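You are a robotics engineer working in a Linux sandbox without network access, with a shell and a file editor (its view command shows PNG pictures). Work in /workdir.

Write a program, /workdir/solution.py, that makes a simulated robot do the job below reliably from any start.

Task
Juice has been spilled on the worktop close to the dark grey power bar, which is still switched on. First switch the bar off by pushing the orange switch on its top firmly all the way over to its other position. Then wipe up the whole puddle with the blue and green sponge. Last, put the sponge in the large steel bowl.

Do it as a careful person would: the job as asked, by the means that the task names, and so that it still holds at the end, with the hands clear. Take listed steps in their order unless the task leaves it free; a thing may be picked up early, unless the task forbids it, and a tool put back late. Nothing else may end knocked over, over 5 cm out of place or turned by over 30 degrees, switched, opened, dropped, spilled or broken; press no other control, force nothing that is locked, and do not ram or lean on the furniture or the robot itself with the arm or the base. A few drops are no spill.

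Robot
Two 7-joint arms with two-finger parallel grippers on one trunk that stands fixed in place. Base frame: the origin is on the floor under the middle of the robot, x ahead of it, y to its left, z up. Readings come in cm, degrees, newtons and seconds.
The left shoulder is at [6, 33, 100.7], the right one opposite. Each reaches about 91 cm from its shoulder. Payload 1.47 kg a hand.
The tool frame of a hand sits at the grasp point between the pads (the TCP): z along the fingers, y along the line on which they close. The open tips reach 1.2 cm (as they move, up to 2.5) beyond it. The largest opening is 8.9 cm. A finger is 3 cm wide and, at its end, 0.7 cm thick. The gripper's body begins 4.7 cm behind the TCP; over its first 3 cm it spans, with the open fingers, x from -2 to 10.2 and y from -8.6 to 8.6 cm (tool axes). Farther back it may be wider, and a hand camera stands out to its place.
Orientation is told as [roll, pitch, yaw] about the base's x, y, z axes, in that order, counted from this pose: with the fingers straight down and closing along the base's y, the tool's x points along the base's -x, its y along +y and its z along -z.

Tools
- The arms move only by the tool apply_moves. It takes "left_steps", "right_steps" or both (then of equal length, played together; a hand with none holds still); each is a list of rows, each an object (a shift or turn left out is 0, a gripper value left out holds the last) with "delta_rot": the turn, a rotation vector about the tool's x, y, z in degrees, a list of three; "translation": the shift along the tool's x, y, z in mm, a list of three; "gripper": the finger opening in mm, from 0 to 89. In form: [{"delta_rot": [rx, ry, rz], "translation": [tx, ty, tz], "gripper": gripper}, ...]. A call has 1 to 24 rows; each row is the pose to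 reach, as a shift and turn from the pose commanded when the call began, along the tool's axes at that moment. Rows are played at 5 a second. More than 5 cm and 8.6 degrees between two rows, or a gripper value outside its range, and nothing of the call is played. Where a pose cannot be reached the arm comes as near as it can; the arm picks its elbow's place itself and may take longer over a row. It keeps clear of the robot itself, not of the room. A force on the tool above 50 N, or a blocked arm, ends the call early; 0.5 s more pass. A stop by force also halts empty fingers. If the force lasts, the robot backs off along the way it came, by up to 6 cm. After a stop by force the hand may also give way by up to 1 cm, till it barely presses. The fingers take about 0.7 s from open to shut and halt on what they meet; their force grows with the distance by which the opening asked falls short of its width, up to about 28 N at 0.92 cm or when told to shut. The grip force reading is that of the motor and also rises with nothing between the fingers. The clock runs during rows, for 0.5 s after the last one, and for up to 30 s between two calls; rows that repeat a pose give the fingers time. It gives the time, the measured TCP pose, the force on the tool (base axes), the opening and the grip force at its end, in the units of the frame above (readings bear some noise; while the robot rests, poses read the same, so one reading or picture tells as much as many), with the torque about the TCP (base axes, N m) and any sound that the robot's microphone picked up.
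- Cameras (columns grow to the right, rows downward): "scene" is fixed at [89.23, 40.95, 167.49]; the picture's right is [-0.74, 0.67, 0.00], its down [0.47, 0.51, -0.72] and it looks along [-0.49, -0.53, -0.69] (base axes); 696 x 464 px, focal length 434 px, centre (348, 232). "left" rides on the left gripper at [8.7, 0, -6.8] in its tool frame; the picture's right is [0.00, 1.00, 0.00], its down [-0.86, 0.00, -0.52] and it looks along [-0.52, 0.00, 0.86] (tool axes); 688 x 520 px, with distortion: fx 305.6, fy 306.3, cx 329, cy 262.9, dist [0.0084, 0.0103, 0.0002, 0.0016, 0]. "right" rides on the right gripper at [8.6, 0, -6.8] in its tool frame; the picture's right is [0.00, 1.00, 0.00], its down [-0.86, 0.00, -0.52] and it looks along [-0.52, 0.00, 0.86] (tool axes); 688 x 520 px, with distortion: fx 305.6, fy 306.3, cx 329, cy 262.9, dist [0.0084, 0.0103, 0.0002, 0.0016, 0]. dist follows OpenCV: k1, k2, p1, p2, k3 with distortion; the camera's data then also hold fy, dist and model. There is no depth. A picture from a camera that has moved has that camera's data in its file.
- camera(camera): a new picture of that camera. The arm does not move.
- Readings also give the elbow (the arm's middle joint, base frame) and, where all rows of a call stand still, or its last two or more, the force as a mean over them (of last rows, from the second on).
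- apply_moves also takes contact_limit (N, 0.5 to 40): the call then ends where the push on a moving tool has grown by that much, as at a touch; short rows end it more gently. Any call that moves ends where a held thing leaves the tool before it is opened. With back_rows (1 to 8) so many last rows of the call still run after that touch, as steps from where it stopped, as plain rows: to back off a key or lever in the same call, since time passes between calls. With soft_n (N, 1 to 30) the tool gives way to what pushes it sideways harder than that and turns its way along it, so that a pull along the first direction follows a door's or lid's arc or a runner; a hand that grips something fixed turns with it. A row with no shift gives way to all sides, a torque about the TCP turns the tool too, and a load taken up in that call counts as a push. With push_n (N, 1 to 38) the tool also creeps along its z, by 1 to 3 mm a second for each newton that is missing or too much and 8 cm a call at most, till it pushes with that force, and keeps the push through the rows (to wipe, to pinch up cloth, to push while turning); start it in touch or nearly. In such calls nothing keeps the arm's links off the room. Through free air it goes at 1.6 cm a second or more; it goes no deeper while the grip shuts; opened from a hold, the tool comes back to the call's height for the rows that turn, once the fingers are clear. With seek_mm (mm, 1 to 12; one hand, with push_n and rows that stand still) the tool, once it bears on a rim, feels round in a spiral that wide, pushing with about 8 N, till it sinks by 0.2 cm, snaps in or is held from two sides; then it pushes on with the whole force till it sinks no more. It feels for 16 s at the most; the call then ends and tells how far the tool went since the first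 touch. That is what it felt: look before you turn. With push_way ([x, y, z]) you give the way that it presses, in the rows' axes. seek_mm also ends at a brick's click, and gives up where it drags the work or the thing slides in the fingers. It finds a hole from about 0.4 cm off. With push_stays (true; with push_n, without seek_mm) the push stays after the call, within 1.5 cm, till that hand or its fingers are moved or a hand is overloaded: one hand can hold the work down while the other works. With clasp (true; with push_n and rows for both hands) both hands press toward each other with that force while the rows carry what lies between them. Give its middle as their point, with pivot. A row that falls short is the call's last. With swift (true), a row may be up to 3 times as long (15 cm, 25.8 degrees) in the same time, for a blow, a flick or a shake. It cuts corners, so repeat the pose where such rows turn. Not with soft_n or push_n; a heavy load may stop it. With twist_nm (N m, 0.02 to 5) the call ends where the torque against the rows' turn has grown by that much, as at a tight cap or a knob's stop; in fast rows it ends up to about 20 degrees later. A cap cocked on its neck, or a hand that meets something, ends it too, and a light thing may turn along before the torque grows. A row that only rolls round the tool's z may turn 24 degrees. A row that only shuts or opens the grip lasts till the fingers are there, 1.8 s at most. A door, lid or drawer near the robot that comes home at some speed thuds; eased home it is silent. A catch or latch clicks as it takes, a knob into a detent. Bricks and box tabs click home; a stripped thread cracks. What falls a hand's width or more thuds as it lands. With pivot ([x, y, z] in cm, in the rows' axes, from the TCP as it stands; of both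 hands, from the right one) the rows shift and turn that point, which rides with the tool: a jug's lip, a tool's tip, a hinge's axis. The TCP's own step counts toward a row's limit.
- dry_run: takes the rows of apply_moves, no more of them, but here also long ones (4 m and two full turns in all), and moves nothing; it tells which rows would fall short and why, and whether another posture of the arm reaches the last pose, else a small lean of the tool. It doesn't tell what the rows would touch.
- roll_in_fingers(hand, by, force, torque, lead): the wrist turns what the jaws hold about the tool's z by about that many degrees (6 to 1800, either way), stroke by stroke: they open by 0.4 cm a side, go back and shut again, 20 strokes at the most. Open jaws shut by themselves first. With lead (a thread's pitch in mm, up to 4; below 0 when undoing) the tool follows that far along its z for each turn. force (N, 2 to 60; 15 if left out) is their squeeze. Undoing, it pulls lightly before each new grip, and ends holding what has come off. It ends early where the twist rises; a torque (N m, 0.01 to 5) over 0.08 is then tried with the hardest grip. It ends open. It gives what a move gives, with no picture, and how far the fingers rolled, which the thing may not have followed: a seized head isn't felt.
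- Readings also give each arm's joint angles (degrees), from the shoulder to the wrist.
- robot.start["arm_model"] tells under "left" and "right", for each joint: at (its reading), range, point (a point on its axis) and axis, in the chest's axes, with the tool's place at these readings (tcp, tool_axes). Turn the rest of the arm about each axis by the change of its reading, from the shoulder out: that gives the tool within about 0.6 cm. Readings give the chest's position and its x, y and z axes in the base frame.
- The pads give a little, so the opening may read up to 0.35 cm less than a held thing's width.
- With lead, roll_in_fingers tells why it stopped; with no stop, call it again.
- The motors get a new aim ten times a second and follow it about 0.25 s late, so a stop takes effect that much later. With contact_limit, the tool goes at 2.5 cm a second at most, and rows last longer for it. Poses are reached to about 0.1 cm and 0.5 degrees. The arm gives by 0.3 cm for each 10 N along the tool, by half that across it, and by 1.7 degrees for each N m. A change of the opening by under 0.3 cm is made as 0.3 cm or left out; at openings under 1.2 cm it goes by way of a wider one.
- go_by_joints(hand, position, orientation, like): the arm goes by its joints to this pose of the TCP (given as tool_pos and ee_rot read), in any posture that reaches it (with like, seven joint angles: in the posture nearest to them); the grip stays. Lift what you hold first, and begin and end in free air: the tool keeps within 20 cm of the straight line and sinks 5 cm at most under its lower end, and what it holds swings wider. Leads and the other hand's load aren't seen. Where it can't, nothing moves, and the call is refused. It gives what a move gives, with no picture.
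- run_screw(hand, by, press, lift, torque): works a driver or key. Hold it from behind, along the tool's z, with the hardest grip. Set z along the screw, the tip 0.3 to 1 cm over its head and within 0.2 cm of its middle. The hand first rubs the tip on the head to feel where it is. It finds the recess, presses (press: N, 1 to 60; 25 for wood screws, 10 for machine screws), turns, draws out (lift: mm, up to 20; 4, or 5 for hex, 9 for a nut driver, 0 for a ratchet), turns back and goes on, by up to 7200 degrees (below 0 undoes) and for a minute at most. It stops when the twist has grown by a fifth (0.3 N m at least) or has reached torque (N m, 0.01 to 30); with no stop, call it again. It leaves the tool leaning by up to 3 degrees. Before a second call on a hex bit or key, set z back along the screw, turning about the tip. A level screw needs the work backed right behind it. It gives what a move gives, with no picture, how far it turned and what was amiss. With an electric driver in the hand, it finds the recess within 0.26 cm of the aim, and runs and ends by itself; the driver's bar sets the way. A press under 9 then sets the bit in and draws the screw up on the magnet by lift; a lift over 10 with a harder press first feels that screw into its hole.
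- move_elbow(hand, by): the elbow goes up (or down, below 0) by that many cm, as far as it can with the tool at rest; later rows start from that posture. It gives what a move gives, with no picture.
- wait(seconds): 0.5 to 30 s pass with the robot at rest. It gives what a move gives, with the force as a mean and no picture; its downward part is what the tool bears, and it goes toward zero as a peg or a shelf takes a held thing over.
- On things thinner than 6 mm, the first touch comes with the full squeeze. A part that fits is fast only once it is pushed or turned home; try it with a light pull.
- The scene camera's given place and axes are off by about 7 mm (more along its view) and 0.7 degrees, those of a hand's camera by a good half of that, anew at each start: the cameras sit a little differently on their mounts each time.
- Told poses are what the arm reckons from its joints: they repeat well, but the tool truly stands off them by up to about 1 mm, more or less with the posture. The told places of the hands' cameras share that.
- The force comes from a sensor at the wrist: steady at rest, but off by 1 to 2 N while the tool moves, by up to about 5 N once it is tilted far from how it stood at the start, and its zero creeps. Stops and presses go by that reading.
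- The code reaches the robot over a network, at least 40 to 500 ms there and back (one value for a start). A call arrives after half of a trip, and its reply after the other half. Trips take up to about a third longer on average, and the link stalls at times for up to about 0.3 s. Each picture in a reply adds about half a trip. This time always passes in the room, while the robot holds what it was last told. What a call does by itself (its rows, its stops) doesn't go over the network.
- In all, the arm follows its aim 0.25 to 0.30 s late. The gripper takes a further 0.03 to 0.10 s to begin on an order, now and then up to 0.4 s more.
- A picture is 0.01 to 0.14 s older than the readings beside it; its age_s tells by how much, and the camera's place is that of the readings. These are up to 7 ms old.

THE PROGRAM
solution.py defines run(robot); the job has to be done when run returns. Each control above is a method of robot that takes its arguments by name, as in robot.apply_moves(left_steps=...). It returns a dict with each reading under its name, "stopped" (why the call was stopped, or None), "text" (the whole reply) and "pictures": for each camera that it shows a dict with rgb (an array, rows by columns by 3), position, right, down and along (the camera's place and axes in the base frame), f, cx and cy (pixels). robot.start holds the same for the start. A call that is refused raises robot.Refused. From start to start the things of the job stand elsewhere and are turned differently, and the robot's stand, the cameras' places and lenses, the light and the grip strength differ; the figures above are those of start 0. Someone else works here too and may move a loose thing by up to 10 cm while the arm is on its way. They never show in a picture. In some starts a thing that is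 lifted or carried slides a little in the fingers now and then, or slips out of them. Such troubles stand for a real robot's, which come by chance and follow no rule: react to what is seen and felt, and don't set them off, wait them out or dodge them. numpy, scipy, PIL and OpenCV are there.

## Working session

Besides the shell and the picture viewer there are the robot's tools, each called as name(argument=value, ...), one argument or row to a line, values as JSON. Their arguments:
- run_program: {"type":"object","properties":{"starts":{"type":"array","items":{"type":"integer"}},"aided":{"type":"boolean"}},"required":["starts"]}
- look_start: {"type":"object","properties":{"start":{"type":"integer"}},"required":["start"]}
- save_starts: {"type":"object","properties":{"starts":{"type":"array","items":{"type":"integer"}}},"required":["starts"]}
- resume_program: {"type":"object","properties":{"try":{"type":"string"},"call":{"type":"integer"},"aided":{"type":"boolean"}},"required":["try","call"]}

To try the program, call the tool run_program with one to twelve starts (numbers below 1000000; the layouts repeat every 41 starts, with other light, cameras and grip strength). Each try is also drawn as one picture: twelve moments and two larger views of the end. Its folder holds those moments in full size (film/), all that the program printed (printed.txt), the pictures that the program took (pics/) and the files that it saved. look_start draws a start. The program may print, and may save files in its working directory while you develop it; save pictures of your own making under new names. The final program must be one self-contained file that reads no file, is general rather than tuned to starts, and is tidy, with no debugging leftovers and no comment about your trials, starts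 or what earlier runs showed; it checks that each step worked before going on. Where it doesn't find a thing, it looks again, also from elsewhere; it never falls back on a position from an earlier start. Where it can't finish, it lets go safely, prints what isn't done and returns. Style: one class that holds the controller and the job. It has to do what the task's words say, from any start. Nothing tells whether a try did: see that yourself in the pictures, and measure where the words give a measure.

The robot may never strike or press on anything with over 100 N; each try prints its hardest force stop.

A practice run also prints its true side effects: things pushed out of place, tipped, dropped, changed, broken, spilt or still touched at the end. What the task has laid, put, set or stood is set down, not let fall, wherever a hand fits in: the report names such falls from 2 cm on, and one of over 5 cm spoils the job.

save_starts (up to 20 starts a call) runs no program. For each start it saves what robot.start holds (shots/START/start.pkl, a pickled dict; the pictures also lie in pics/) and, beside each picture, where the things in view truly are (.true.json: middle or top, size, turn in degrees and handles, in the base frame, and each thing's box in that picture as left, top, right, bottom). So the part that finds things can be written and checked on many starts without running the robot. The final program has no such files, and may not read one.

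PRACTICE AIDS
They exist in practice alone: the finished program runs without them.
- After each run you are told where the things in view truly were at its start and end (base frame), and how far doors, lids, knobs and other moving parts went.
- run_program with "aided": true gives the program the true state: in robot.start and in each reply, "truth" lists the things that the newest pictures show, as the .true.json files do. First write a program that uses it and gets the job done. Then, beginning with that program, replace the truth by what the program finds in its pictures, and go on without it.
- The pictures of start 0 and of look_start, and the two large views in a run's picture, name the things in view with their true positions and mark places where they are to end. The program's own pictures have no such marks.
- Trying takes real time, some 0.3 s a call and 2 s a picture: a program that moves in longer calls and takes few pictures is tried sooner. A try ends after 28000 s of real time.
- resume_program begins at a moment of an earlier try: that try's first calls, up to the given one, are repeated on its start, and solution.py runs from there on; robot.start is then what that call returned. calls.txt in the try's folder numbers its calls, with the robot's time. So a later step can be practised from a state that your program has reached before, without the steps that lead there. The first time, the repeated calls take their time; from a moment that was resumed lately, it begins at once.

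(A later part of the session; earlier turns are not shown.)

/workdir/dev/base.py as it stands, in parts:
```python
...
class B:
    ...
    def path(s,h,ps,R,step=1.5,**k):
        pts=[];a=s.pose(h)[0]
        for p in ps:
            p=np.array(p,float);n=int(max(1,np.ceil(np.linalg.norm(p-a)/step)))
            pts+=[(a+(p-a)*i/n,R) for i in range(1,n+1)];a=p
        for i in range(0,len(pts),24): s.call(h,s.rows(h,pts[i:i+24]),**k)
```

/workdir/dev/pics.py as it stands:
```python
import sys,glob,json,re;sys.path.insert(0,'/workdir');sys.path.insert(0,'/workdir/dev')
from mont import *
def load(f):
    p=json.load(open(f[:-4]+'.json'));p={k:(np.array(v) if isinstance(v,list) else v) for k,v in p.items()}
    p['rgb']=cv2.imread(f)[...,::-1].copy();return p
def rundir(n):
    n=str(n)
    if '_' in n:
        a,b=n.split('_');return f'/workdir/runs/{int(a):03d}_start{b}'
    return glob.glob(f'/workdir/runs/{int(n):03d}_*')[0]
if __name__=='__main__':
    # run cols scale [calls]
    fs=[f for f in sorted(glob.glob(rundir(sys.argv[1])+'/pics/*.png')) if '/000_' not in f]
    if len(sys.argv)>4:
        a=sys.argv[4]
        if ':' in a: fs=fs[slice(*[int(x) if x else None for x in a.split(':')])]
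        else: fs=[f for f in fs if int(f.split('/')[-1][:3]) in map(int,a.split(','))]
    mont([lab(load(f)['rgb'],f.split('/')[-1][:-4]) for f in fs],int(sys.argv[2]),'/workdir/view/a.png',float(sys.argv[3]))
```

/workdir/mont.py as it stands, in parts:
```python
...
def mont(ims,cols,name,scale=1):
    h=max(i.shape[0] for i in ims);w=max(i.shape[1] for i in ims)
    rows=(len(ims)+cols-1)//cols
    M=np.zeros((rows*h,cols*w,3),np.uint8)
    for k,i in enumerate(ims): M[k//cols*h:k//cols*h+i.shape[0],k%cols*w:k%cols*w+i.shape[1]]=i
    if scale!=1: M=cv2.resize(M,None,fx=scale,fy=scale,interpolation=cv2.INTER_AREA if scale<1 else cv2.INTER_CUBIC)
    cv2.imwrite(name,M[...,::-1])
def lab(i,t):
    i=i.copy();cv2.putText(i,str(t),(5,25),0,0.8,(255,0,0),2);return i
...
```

run_program(
  starts=[106,65,147,188],
  aided=true,
)

```text
start 106: the program ran to its end; ended at 209 s after 125 calls; force stops 0; side effects: none; picture: runs/029_start106/film.png
truly, at the start (base frame, cm): power bar switch middle [70.3, 15.3, 93.9], slid to 1.0 (shut 0.0, open 1.0); sponge middle [63.4, 2.6, 91.6]; steel mixing bowl middle [59.6, -31.2, 96.2], turned -84.0 degrees; cards drawer middle [58.5, 32.7, 97.5], slid to 0.0 (shut 0.0, open 10.0); headers drawer middle [58.5, 32.7, 92.0], slid to 0.0 (shut 0.0, open 10.0); boards drawer middle [58.5, 41.0, 97.5], slid to 0.0 (shut 0.0, open 10.0); parts chest middle [58.0, 41.0, 95.6], turned 90.0 degrees; heat sinks drawer middle [58.5, 41.0, 92.0], slid to 0.0 (shut 0.0, open 10.0)
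truly, at the end (base frame, cm): power bar switch middle [70.3, 14.3, 93.9], slid to -0.0 (shut 0.0, open 1.0); sponge middle [61.3, -32.2, 92.7]; steel mixing bowl middle [59.6, -31.2, 96.2], turned -84.0 degrees; boards drawer middle [58.5, 41.0, 97.5], slid to 0.0 (shut 0.0, open 10.0); parts chest middle [58.0, 41.0, 95.6], turned 90.0 degrees; cards drawer middle [58.5, 32.7, 97.5], slid to 0.0 (shut 0.0, open 10.0); cells drawer middle [58.5, 49.3, 97.5], slid to 0.0 (shut 0.0, open 10.0); heat sinks drawer middle [58.5, 41.0, 92.0], slid to 0.0 (shut 0.0, open 10.0); headers drawer middle [58.5, 32.7, 92.0], slid to 0.0 (shut 0.0, open 10.0); sticks drawer middle [58.5, 49.3, 92.0], slid to 0.0 (shut 0.0, open 10.0); system master stick middle [67.6, 23.8, 90.4], turned 102.0 degrees; small monitor middle [75.7, -56.6, 95.0], turned 93.0 degrees; fan rotor middle [78.4, 58.3, 96.0], turned to -0.0 degrees (shut -10000000.0, open 10000000.0)
truly, parts that move: power bar switch slides from 0 (shut) to 10 (open) mm: 10 at the start, -0 to 10 on the way, -0 at the end; cards drawer slides from 0 (shut) to 100 (open) mm: 0 at the start, 0 to 0 on the way, 0 at the end; headers drawer slides from 0 (shut) to 100 (open) mm: 0 at the start, 0 to 0 on the way, 0 at the end; boards drawer slides from 0 (shut) to 100 (open) mm: 0 at the start, 0 to 0 on the way, 0 at the end; heat sinks drawer slides from 0 (shut) to 100 (open) mm: 0 at the start, 0 to 0 on the way, 0 at the end; cells drawer slides from 0 (shut) to 100 (open) mm: 0 at the start, 0 to 0 on the way, 0 at the end; sticks drawer slides from 0 (shut) to 100 (open) mm: 0 at the start, 0 to 0 on the way, 0 at the end; write button slides from 0 (shut) to 1 (open) mm: -0 at the start, -0 to -0 on the way, -0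 at the end
The job is done.

start 65: the program ran to its end; ended at 197 s after 123 calls; force stops 0; side effects: none; picture: runs/029_start65/film.png
truly, at the start (base frame, cm): power bar switch middle [70.3, 15.3, 93.9], slid to 1.0 (shut 0.0, open 1.0); sponge middle [63.4, 2.6, 91.6]; steel mixing bowl middle [59.6, -31.2, 96.2], turned -84.0 degrees; cards drawer middle [58.5, 32.7, 97.5], slid to 0.0 (shut 0.0, open 10.0); boards drawer middle [58.5, 41.0, 97.5], slid to 0.0 (shut 0.0, open 10.0); headers drawer middle [58.5, 32.7, 92.0], slid to 0.0 (shut 0.0, open 10.0); parts chest middle [58.0, 41.0, 95.6], turned 90.0 degrees
truly, at the end (base frame, cm): power bar switch middle [70.3, 14.3, 93.9], slid to -0.0 (shut 0.0, open 1.0); sponge middle [59.9, -30.2, 92.2]; steel mixing bowl middle [59.6, -31.2, 96.2], turned -84.0 degrees; boards drawer middle [58.5, 41.0, 97.5], slid to 0.0 (shut 0.0, open 10.0); cards drawer middle [58.5, 32.7, 97.5], slid to 0.0 (shut 0.0, open 10.0); parts chest middle [58.0, 41.0, 95.6], turned 90.0 degrees; cells drawer middle [58.5, 49.3, 97.5], slid to 0.0 (shut 0.0, open 10.0); heat sinks drawer middle [58.5, 41.0, 92.0], slid to 0.0 (shut 0.0, open 10.0); rechargeable cell middle [62.7, 49.3, 96.7], turned 90.0 degrees; headers drawer middle [58.5, 32.7, 92.0], slid to 0.0 (shut 0.0, open 10.0); sticks drawer middle [58.5, 49.3, 92.0], slid to 0.0 (shut 0.0, open 10.0); system master stick middle [67.6, 23.8, 90.4], turned 102.0 degrees; small monitor middle [75.7, -56.6, 95.0], turned 93.0 degrees
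truly, parts that move: power bar switch slides from 0 (shut) to 10 (open) mm: 10 at the start, -0 to 10 on the way, -0 at the end; cards drawer slides from 0 (shut) to 100 (open) mm: 0 at the start, 0 to 0 on the way, 0 at the end; boards drawer slides from 0 (shut) to 100 (open) mm: 0 at the start, 0 to 0 on the way, 0 at the end; headers drawer slides from 0 (shut) to 100 (open) mm: 0 at the start, 0 to 0 on the way, 0 at the end; heat sinks drawer slides from 0 (shut) to 100 (open) mm: 0 at the start, 0 to 0 on the way, 0 at the end; cells drawer slides from 0 (shut) to 100 (open) mm: 0 at the start, 0 to 0 on the way, 0 at the end; write button slides from 0 (shut) to 1 (open) mm: -0 at the start, -0 to -0 on the way, -0 at the end; back charger bay spring slides from 0 (shut) to 2 (open) mm: -0 at the start, -0 to -0 on the way, -0 at the end
The job is done.

start 147: the program ran to its end; ended at 190 s after 123 calls; force stops 0; side effects: none; picture: runs/029_start147/film.png
truly, at the start (base frame, cm): power bar switch middle [70.3, 15.3, 93.9], slid to 1.0 (shut 0.0, open 1.0); sponge middle [63.4, 2.5, 91.6]; steel mixing bowl middle [59.6, -31.2, 96.2], turned -84.0 degrees; cards drawer middle [58.5, 32.7, 97.5], slid to 0.0 (shut 0.0, open 10.0); memory card middle [61.7, 31.1, 96.1], turned 85.0 degrees; memory card middle [61.7, 34.3, 96.1], turned 89.0 degrees; headers drawer middle [58.5, 32.7, 92.0], slid to 0.0 (shut 0.0, open 10.0); boards drawer middle [58.5, 41.0, 97.5], slid to 0.0 (shut 0.0, open 10.0); parts chest middle [58.0, 41.0, 95.6], turned 90.0 degrees; red controller board middle [60.1, 39.4, 96.2], turned 93.0 degrees; black controller board middle [60.1, 42.6, 96.2], turned 88.0 degrees; heat sinks drawer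 middle [58.5, 41.0, 92.0], slid to 0.0 (shut 0.0, open 10.0)
truly, at the end (base frame, cm): power bar switch middle [70.3, 14.3, 93.9], slid to -0.0 (shut 0.0, open 1.0); sponge middle [60.5, -31.4, 92.2]; steel mixing bowl middle [59.6, -31.2, 96.2], turned -84.0 degrees; boards drawer middle [58.5, 41.0, 97.5], slid to 0.0 (shut 0.0, open 10.0); parts chest middle [58.0, 41.0, 95.6], turned 90.0 degrees; cards drawer middle [58.5, 32.7, 97.5], slid to 0.0 (shut 0.0, open 10.0); red controller board middle [60.1, 39.4, 96.2], turned 93.0 degrees; black controller board middle [60.1, 42.6, 96.2], turned 88.0 degrees; memory card middle [61.7, 34.3, 96.1], turned 89.0 degrees; memory card middle [61.7, 31.1, 96.1], turned 85.0 degrees; heat sinks drawer middle [58.5, 41.0, 92.0], slid to 0.0 (shut 0.0, open 10.0); headers drawer middle [58.5, 32.7, 92.0], slid to 0.0 (shut 0.0, open 10.0); sticks drawer middle [58.5, 49.3, 92.0], slid to 0.0 (shut 0.0, open 10.0); heat sink middle [61.9, 39.4, 90.9], turned 90.0 degrees; usb stick middle [60.3, 47.0, 90.9], turned 87.0 degrees; system master stick middle [67.6, 23.7, 90.4], turned 102.0 degrees
truly, parts that move: power bar switch slides from 0 (shut) to 10 (open) mm: 10 at the start, -0 to 10 on the way, -0 at the end; cards drawer slides from 0 (shut) to 100 (open) mm: 0 at the start, 0 to 0 on the way, 0 at the end; headers drawer slides from 0 (shut) to 100 (open) mm: 0 at the start, 0 to 0 on the way, 0 at the end; boards drawer slides from 0 (shut) to 100 (open) mm: 0 at the start, 0 to 0 on the way, 0 at the end; heat sinks drawer slides from 0 (shut) to 100 (open) mm: 0 at the start, 0 to 0 on the way, 0 at the end; write button slides from 0 (shut) to 1 (open) mm: -0 at the start, -0 to -0 on the way, -0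 at the end; back charger bay spring slides from 0 (shut) to 2 (open) mm: -0 at the start, -0 to -0 on the way, -0 at the end; front charger bay spring slides from 0 (shut) to 2 (open) mm: -0 at the start, -0 to -0 on the way, -0 at the end
The job is done.

start 188: the program ran to its end; ended at 194 s after 123 calls; force stops 0; side effects: none; picture: runs/029_start188/film.png
truly, at the start (base frame, cm): power bar switch middle [70.3, 15.3, 93.9], slid to 1.0 (shut 0.0, open 1.0); sponge middle [63.4, 2.6, 91.6]; steel mixing bowl middle [59.6, -31.2, 96.2], turned -84.0 degrees; cells drawer middle [58.5, 49.3, 97.5], slid to 0.0 (shut 0.0, open 10.0)
truly, at the end (base frame, cm): power bar switch middle [70.3, 14.3, 93.9], slid to -0.0 (shut 0.0, open 1.0); sponge middle [60.4, -30.2, 92.4]; steel mixing bowl middle [59.6, -31.2, 96.2], turned -84.0 degrees; boards drawer middle [58.5, 41.0, 97.5], slid to 0.0 (shut 0.0, open 10.0); parts chest middle [58.0, 41.0, 95.6], turned 90.0 degrees; cards drawer middle [58.5, 32.7, 97.5], slid to 0.0 (shut 0.0, open 10.0); cells drawer middle [58.5, 49.3, 97.5], slid to 0.0 (shut 0.0, open 10.0); memory card middle [61.7, 34.3, 96.1], turned 89.0 degrees; memory card middle [61.7, 31.1, 96.1], turned 85.0 degrees; heat sinks drawer middle [58.5, 41.0, 92.0], slid to 0.0 (shut 0.0, open 10.0); rechargeable cell middle [62.7, 49.3, 96.7], turned 90.0 degrees; headers drawer middle [58.5, 32.7, 92.0], slid to 0.0 (shut 0.0, open 10.0); sticks drawer middle [58.5, 49.3, 92.0], slid to 0.0 (shut 0.0, open 10.0); system master stick middle [67.6, 23.8, 90.4], turned 102.0 degrees; small monitor middle [75.7, -56.6, 95.0], turned 93.0 degrees; monitor stand middle [75.1, -57.2, 93.4], turned 93.0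 degrees
truly, parts that move: power bar switch slides from 0 (shut) to 10 (open) mm: 10 at the start, -0 to 10 on the way, -0 at the end; cells drawer slides from 0 (shut) to 100 (open) mm: 0 at the start, 0 to 0 on the way, 0 at the end; cards drawer slides from 0 (shut) to 100 (open) mm: 0 at the start, 0 to 0 on the way, 0 at the end; boards drawer slides from 0 (shut) to 100 (open) mm: 0 at the start, 0 to 0 on the way, 0 at the end; headers drawer slides from 0 (shut) to 100 (open) mm: 0 at the start, 0 to 0 on the way, 0 at the end; heat sinks drawer slides from 0 (shut) to 100 (open) mm: 0 at the start, 0 to 0 on the way, 0 at the end; sticks drawer slides from 0 (shut) to 100 (open) mm: 0 at the start, 0 to 0 on the way, 0 at the end; write button slides from 0 (shut) to 1 (open) mm: -0 at the start, -0 to -0 on the way, -0 at the end
The job is done.
```

```bash
cd /workdir && cp main.py solution.py; for s in 106 65 147 188; do echo "== $s"; awk '/# pull_free/{p=1} /= lift_out/{p=0} p' runs/029_start$s/trace.txt | grep -E "force|o2\.2" | sed 's/.*= force //; s/.* w/w/' | tr '\n' ' '; echo; done; awk '/# stow/{p=1} p' runs/029_start106/trace.txt | cut -c1-170 | head -24; cat > /tmp/v.py <<'E'
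import sys,glob;sys.path.insert(0,'/workdir/dev')
from pics import *
out=[]
for s in (106,65,147,188):
    d=rundir(f'29_{s}')+'/pics/';R=sorted(glob.glob(d+'*_right.png'));Lf=sorted(glob.glob(d+'*_left.png'))
    for f in (R[6],Lf[-1],R[-2],R[-1]): out.append(lab(load(f)['rgb'],f'{s} '+f.split('/')[-1]))
mont(out,4,'/workdir/view/a.png',0.5)
E
python /tmp/v.py
```

```text
== 106
w2.88/17.5 E123 [-2.7,1.4,1.2] [4.2,2.4,0.5] [11.7,3.7,-0.9] [18.6,4.6,-2.4] [24.2,5.9,-3.2] [30.9,7.0,-4.4] [31.8,5.5,-3.9] [0.8,-0.3,1.7] 
== 65
w2.81/19.1 E123 [-1.1,-1.4,1.1] [6.0,-1.0,0.2] [12.8,0.4,-1.1] [19.8,1.3,-2.5] [27.0,1.4,-4.2] [33.6,2.4,-5.3] [0.1,0.1,1.1] 
== 147
w2.75/18.6 E122 [0.0,0.5,2.6] [6.3,3.0,1.5] [13.0,4.5,0.1] [19.7,6.1,-1.0] [25.6,8.3,-2.4] [32.0,10.7,-3.6] [0.9,-0.1,1.7] 
== 188
w2.96/17.0 E123 [-1.4,-1.9,0.5] [5.8,0.0,-1.1] [13.3,1.9,-1.7] [20.7,4.5,-3.8] [26.4,5.9,-4.8] [33.1,8.0,-5.5] [0.7,0.1,0.7] 
# stow
  pic scene  = find_bowl {place=[59.0,-30.0] score=0.67}
  t184.0 r n19  to[60.0,-31.9,108.8,31.1,16.0] at[60.0,-31.9,108.8] F[-0.8,0.4,0.0] w4.63/6.1 E130
  pic right  = find_bowl {place=[60.8,-32.0] score=0.70}
  t187.8 r n13  to[61.0,-32.1,107.8,-28.9,16.0] at[61.0,-32.1,107.8] F[-0.6,0.7,0.4] w4.63/6.0 E130
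# lower_sponge 93.85
  t193.5 r n20 c5.00 to[61.0,-32.1,95.8,-28.9,16.0] at[61.0,-32.1,95.9] F[-0.2,0.6,0.8] w4.63/6.7 E129
  = force [-0.3,0.3,0.7]
  t197.1 r n9 c2.50 to[61.0,-32.1,93.3,-28.9,16.0] at[61.0,-32.1,94.3] F[-1.6,0.8,2.3] w4.68/7.1 E129 stopped in row 8 (right hand): TOUCH
  = force [-1.6,0.9,2.2]
  = lower_sponge True
  t200.0 r n4 o7.95 to[61.0,-32.1,94.3,-28.6,16.2] at[61.0,-32.1,94.2] F[-0.3,0.0,0.6] w7.96/0.0 E129
  = stow True
  t201.4 r n3  to[61.0,-32.1,97.8,-28.6,16.2] at[61.0,-32.1,97.8] F[-0.6,0.5,0.2] w7.96/0.0 E129
  t203.1 r n5  to[61.0,-32.1,108.5,-28.6,16.2] at[61.0,-32.1,108.3] F[-0.2,0.0,0.4] w7.96/0.1 E130
  t204.8 r n4 o0 to[54.9,-32.1,108.6,1.1,20.0] at[54.9,-32.2,108.6] F[-0.2,0.2,0.7] w0.0/20.0 E130
  pic right  = find_sponge {place=[61.3,-32.9] angle=151.18 shape=(9.50,6.50,3.20) misfit=0.70}
  pic scene  = find_bowl {place=[59.0,-29.8] score=0.77}
# withdraw
  t206.8 l n1  to[44.0,39.0,116.7,9.0,10.0] at[43.9,39.0,116.5] F[0.1,0.7,0.5] w0.0/20.4 E128
  t208.6 r n5  to[44.0,-39.0,116.7,-9.0,10.0] at[44.0,-39.0,116.7] F[-0.3,-0.2,-0.1] w0.0/20.0 E130
```

View /workdir/view/a.png

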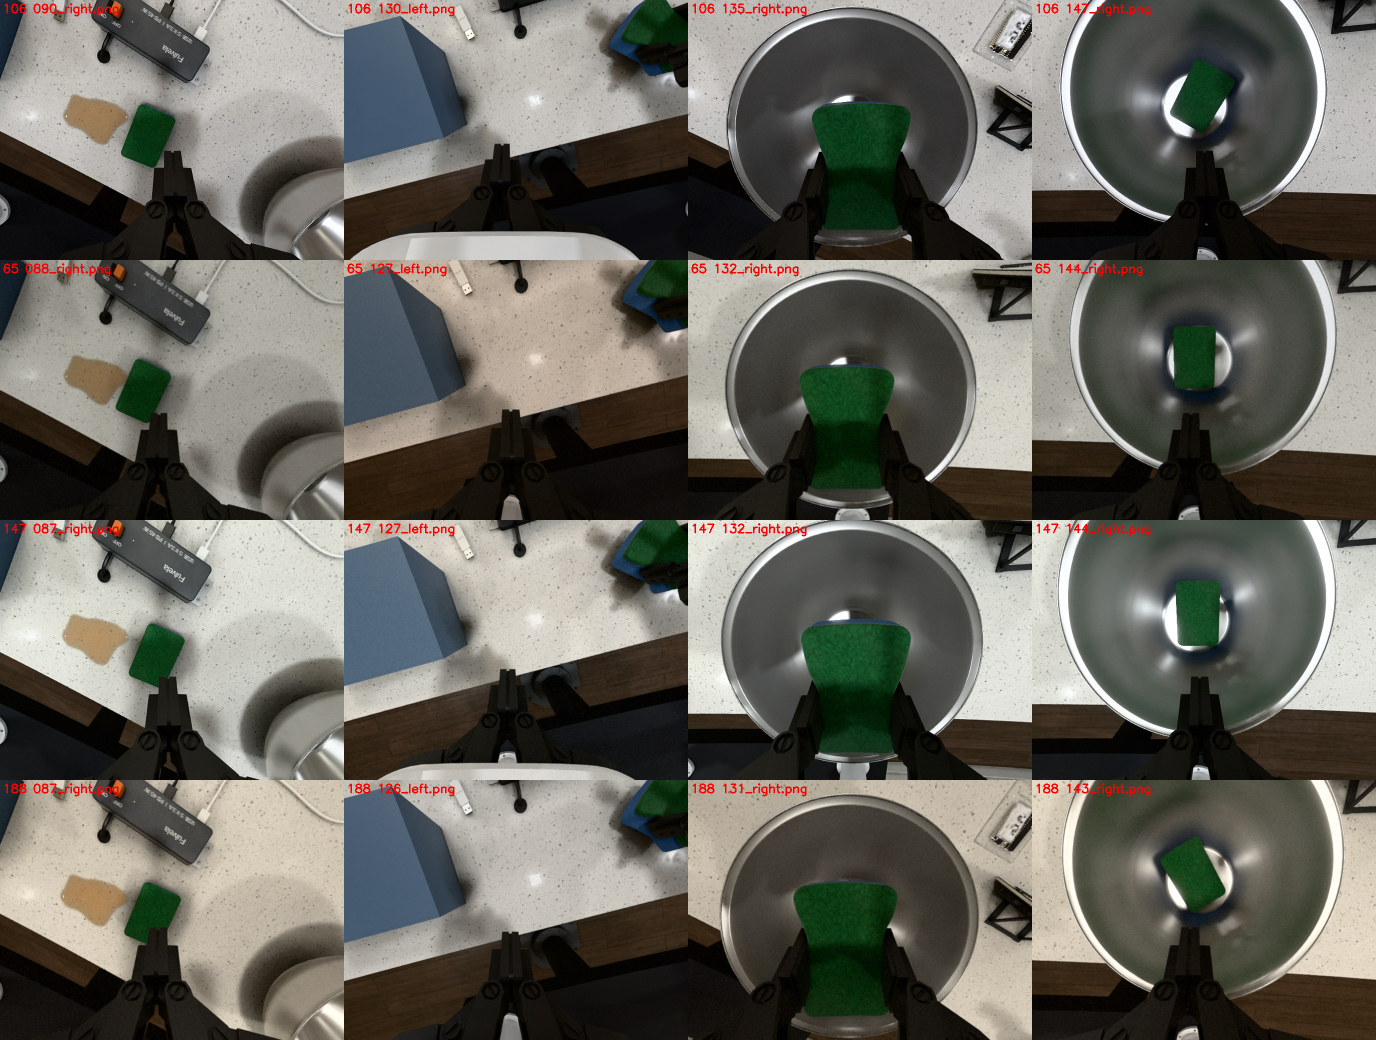

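```bash
cd /workdir && awk 'length>120 {print FILENAME": "FNR": "length}' main.py; cp main.py solution.py && cp main.py dev/main_v5.py && python -c "import solution" && grep -c "trace\|truth" solution.py; md5sum main.py solution.py
```

```text
0
c9822f98bd8f19236791b8a13144120a  main.py
c9822f98bd8f19236791b8a13144120a  solution.py
```

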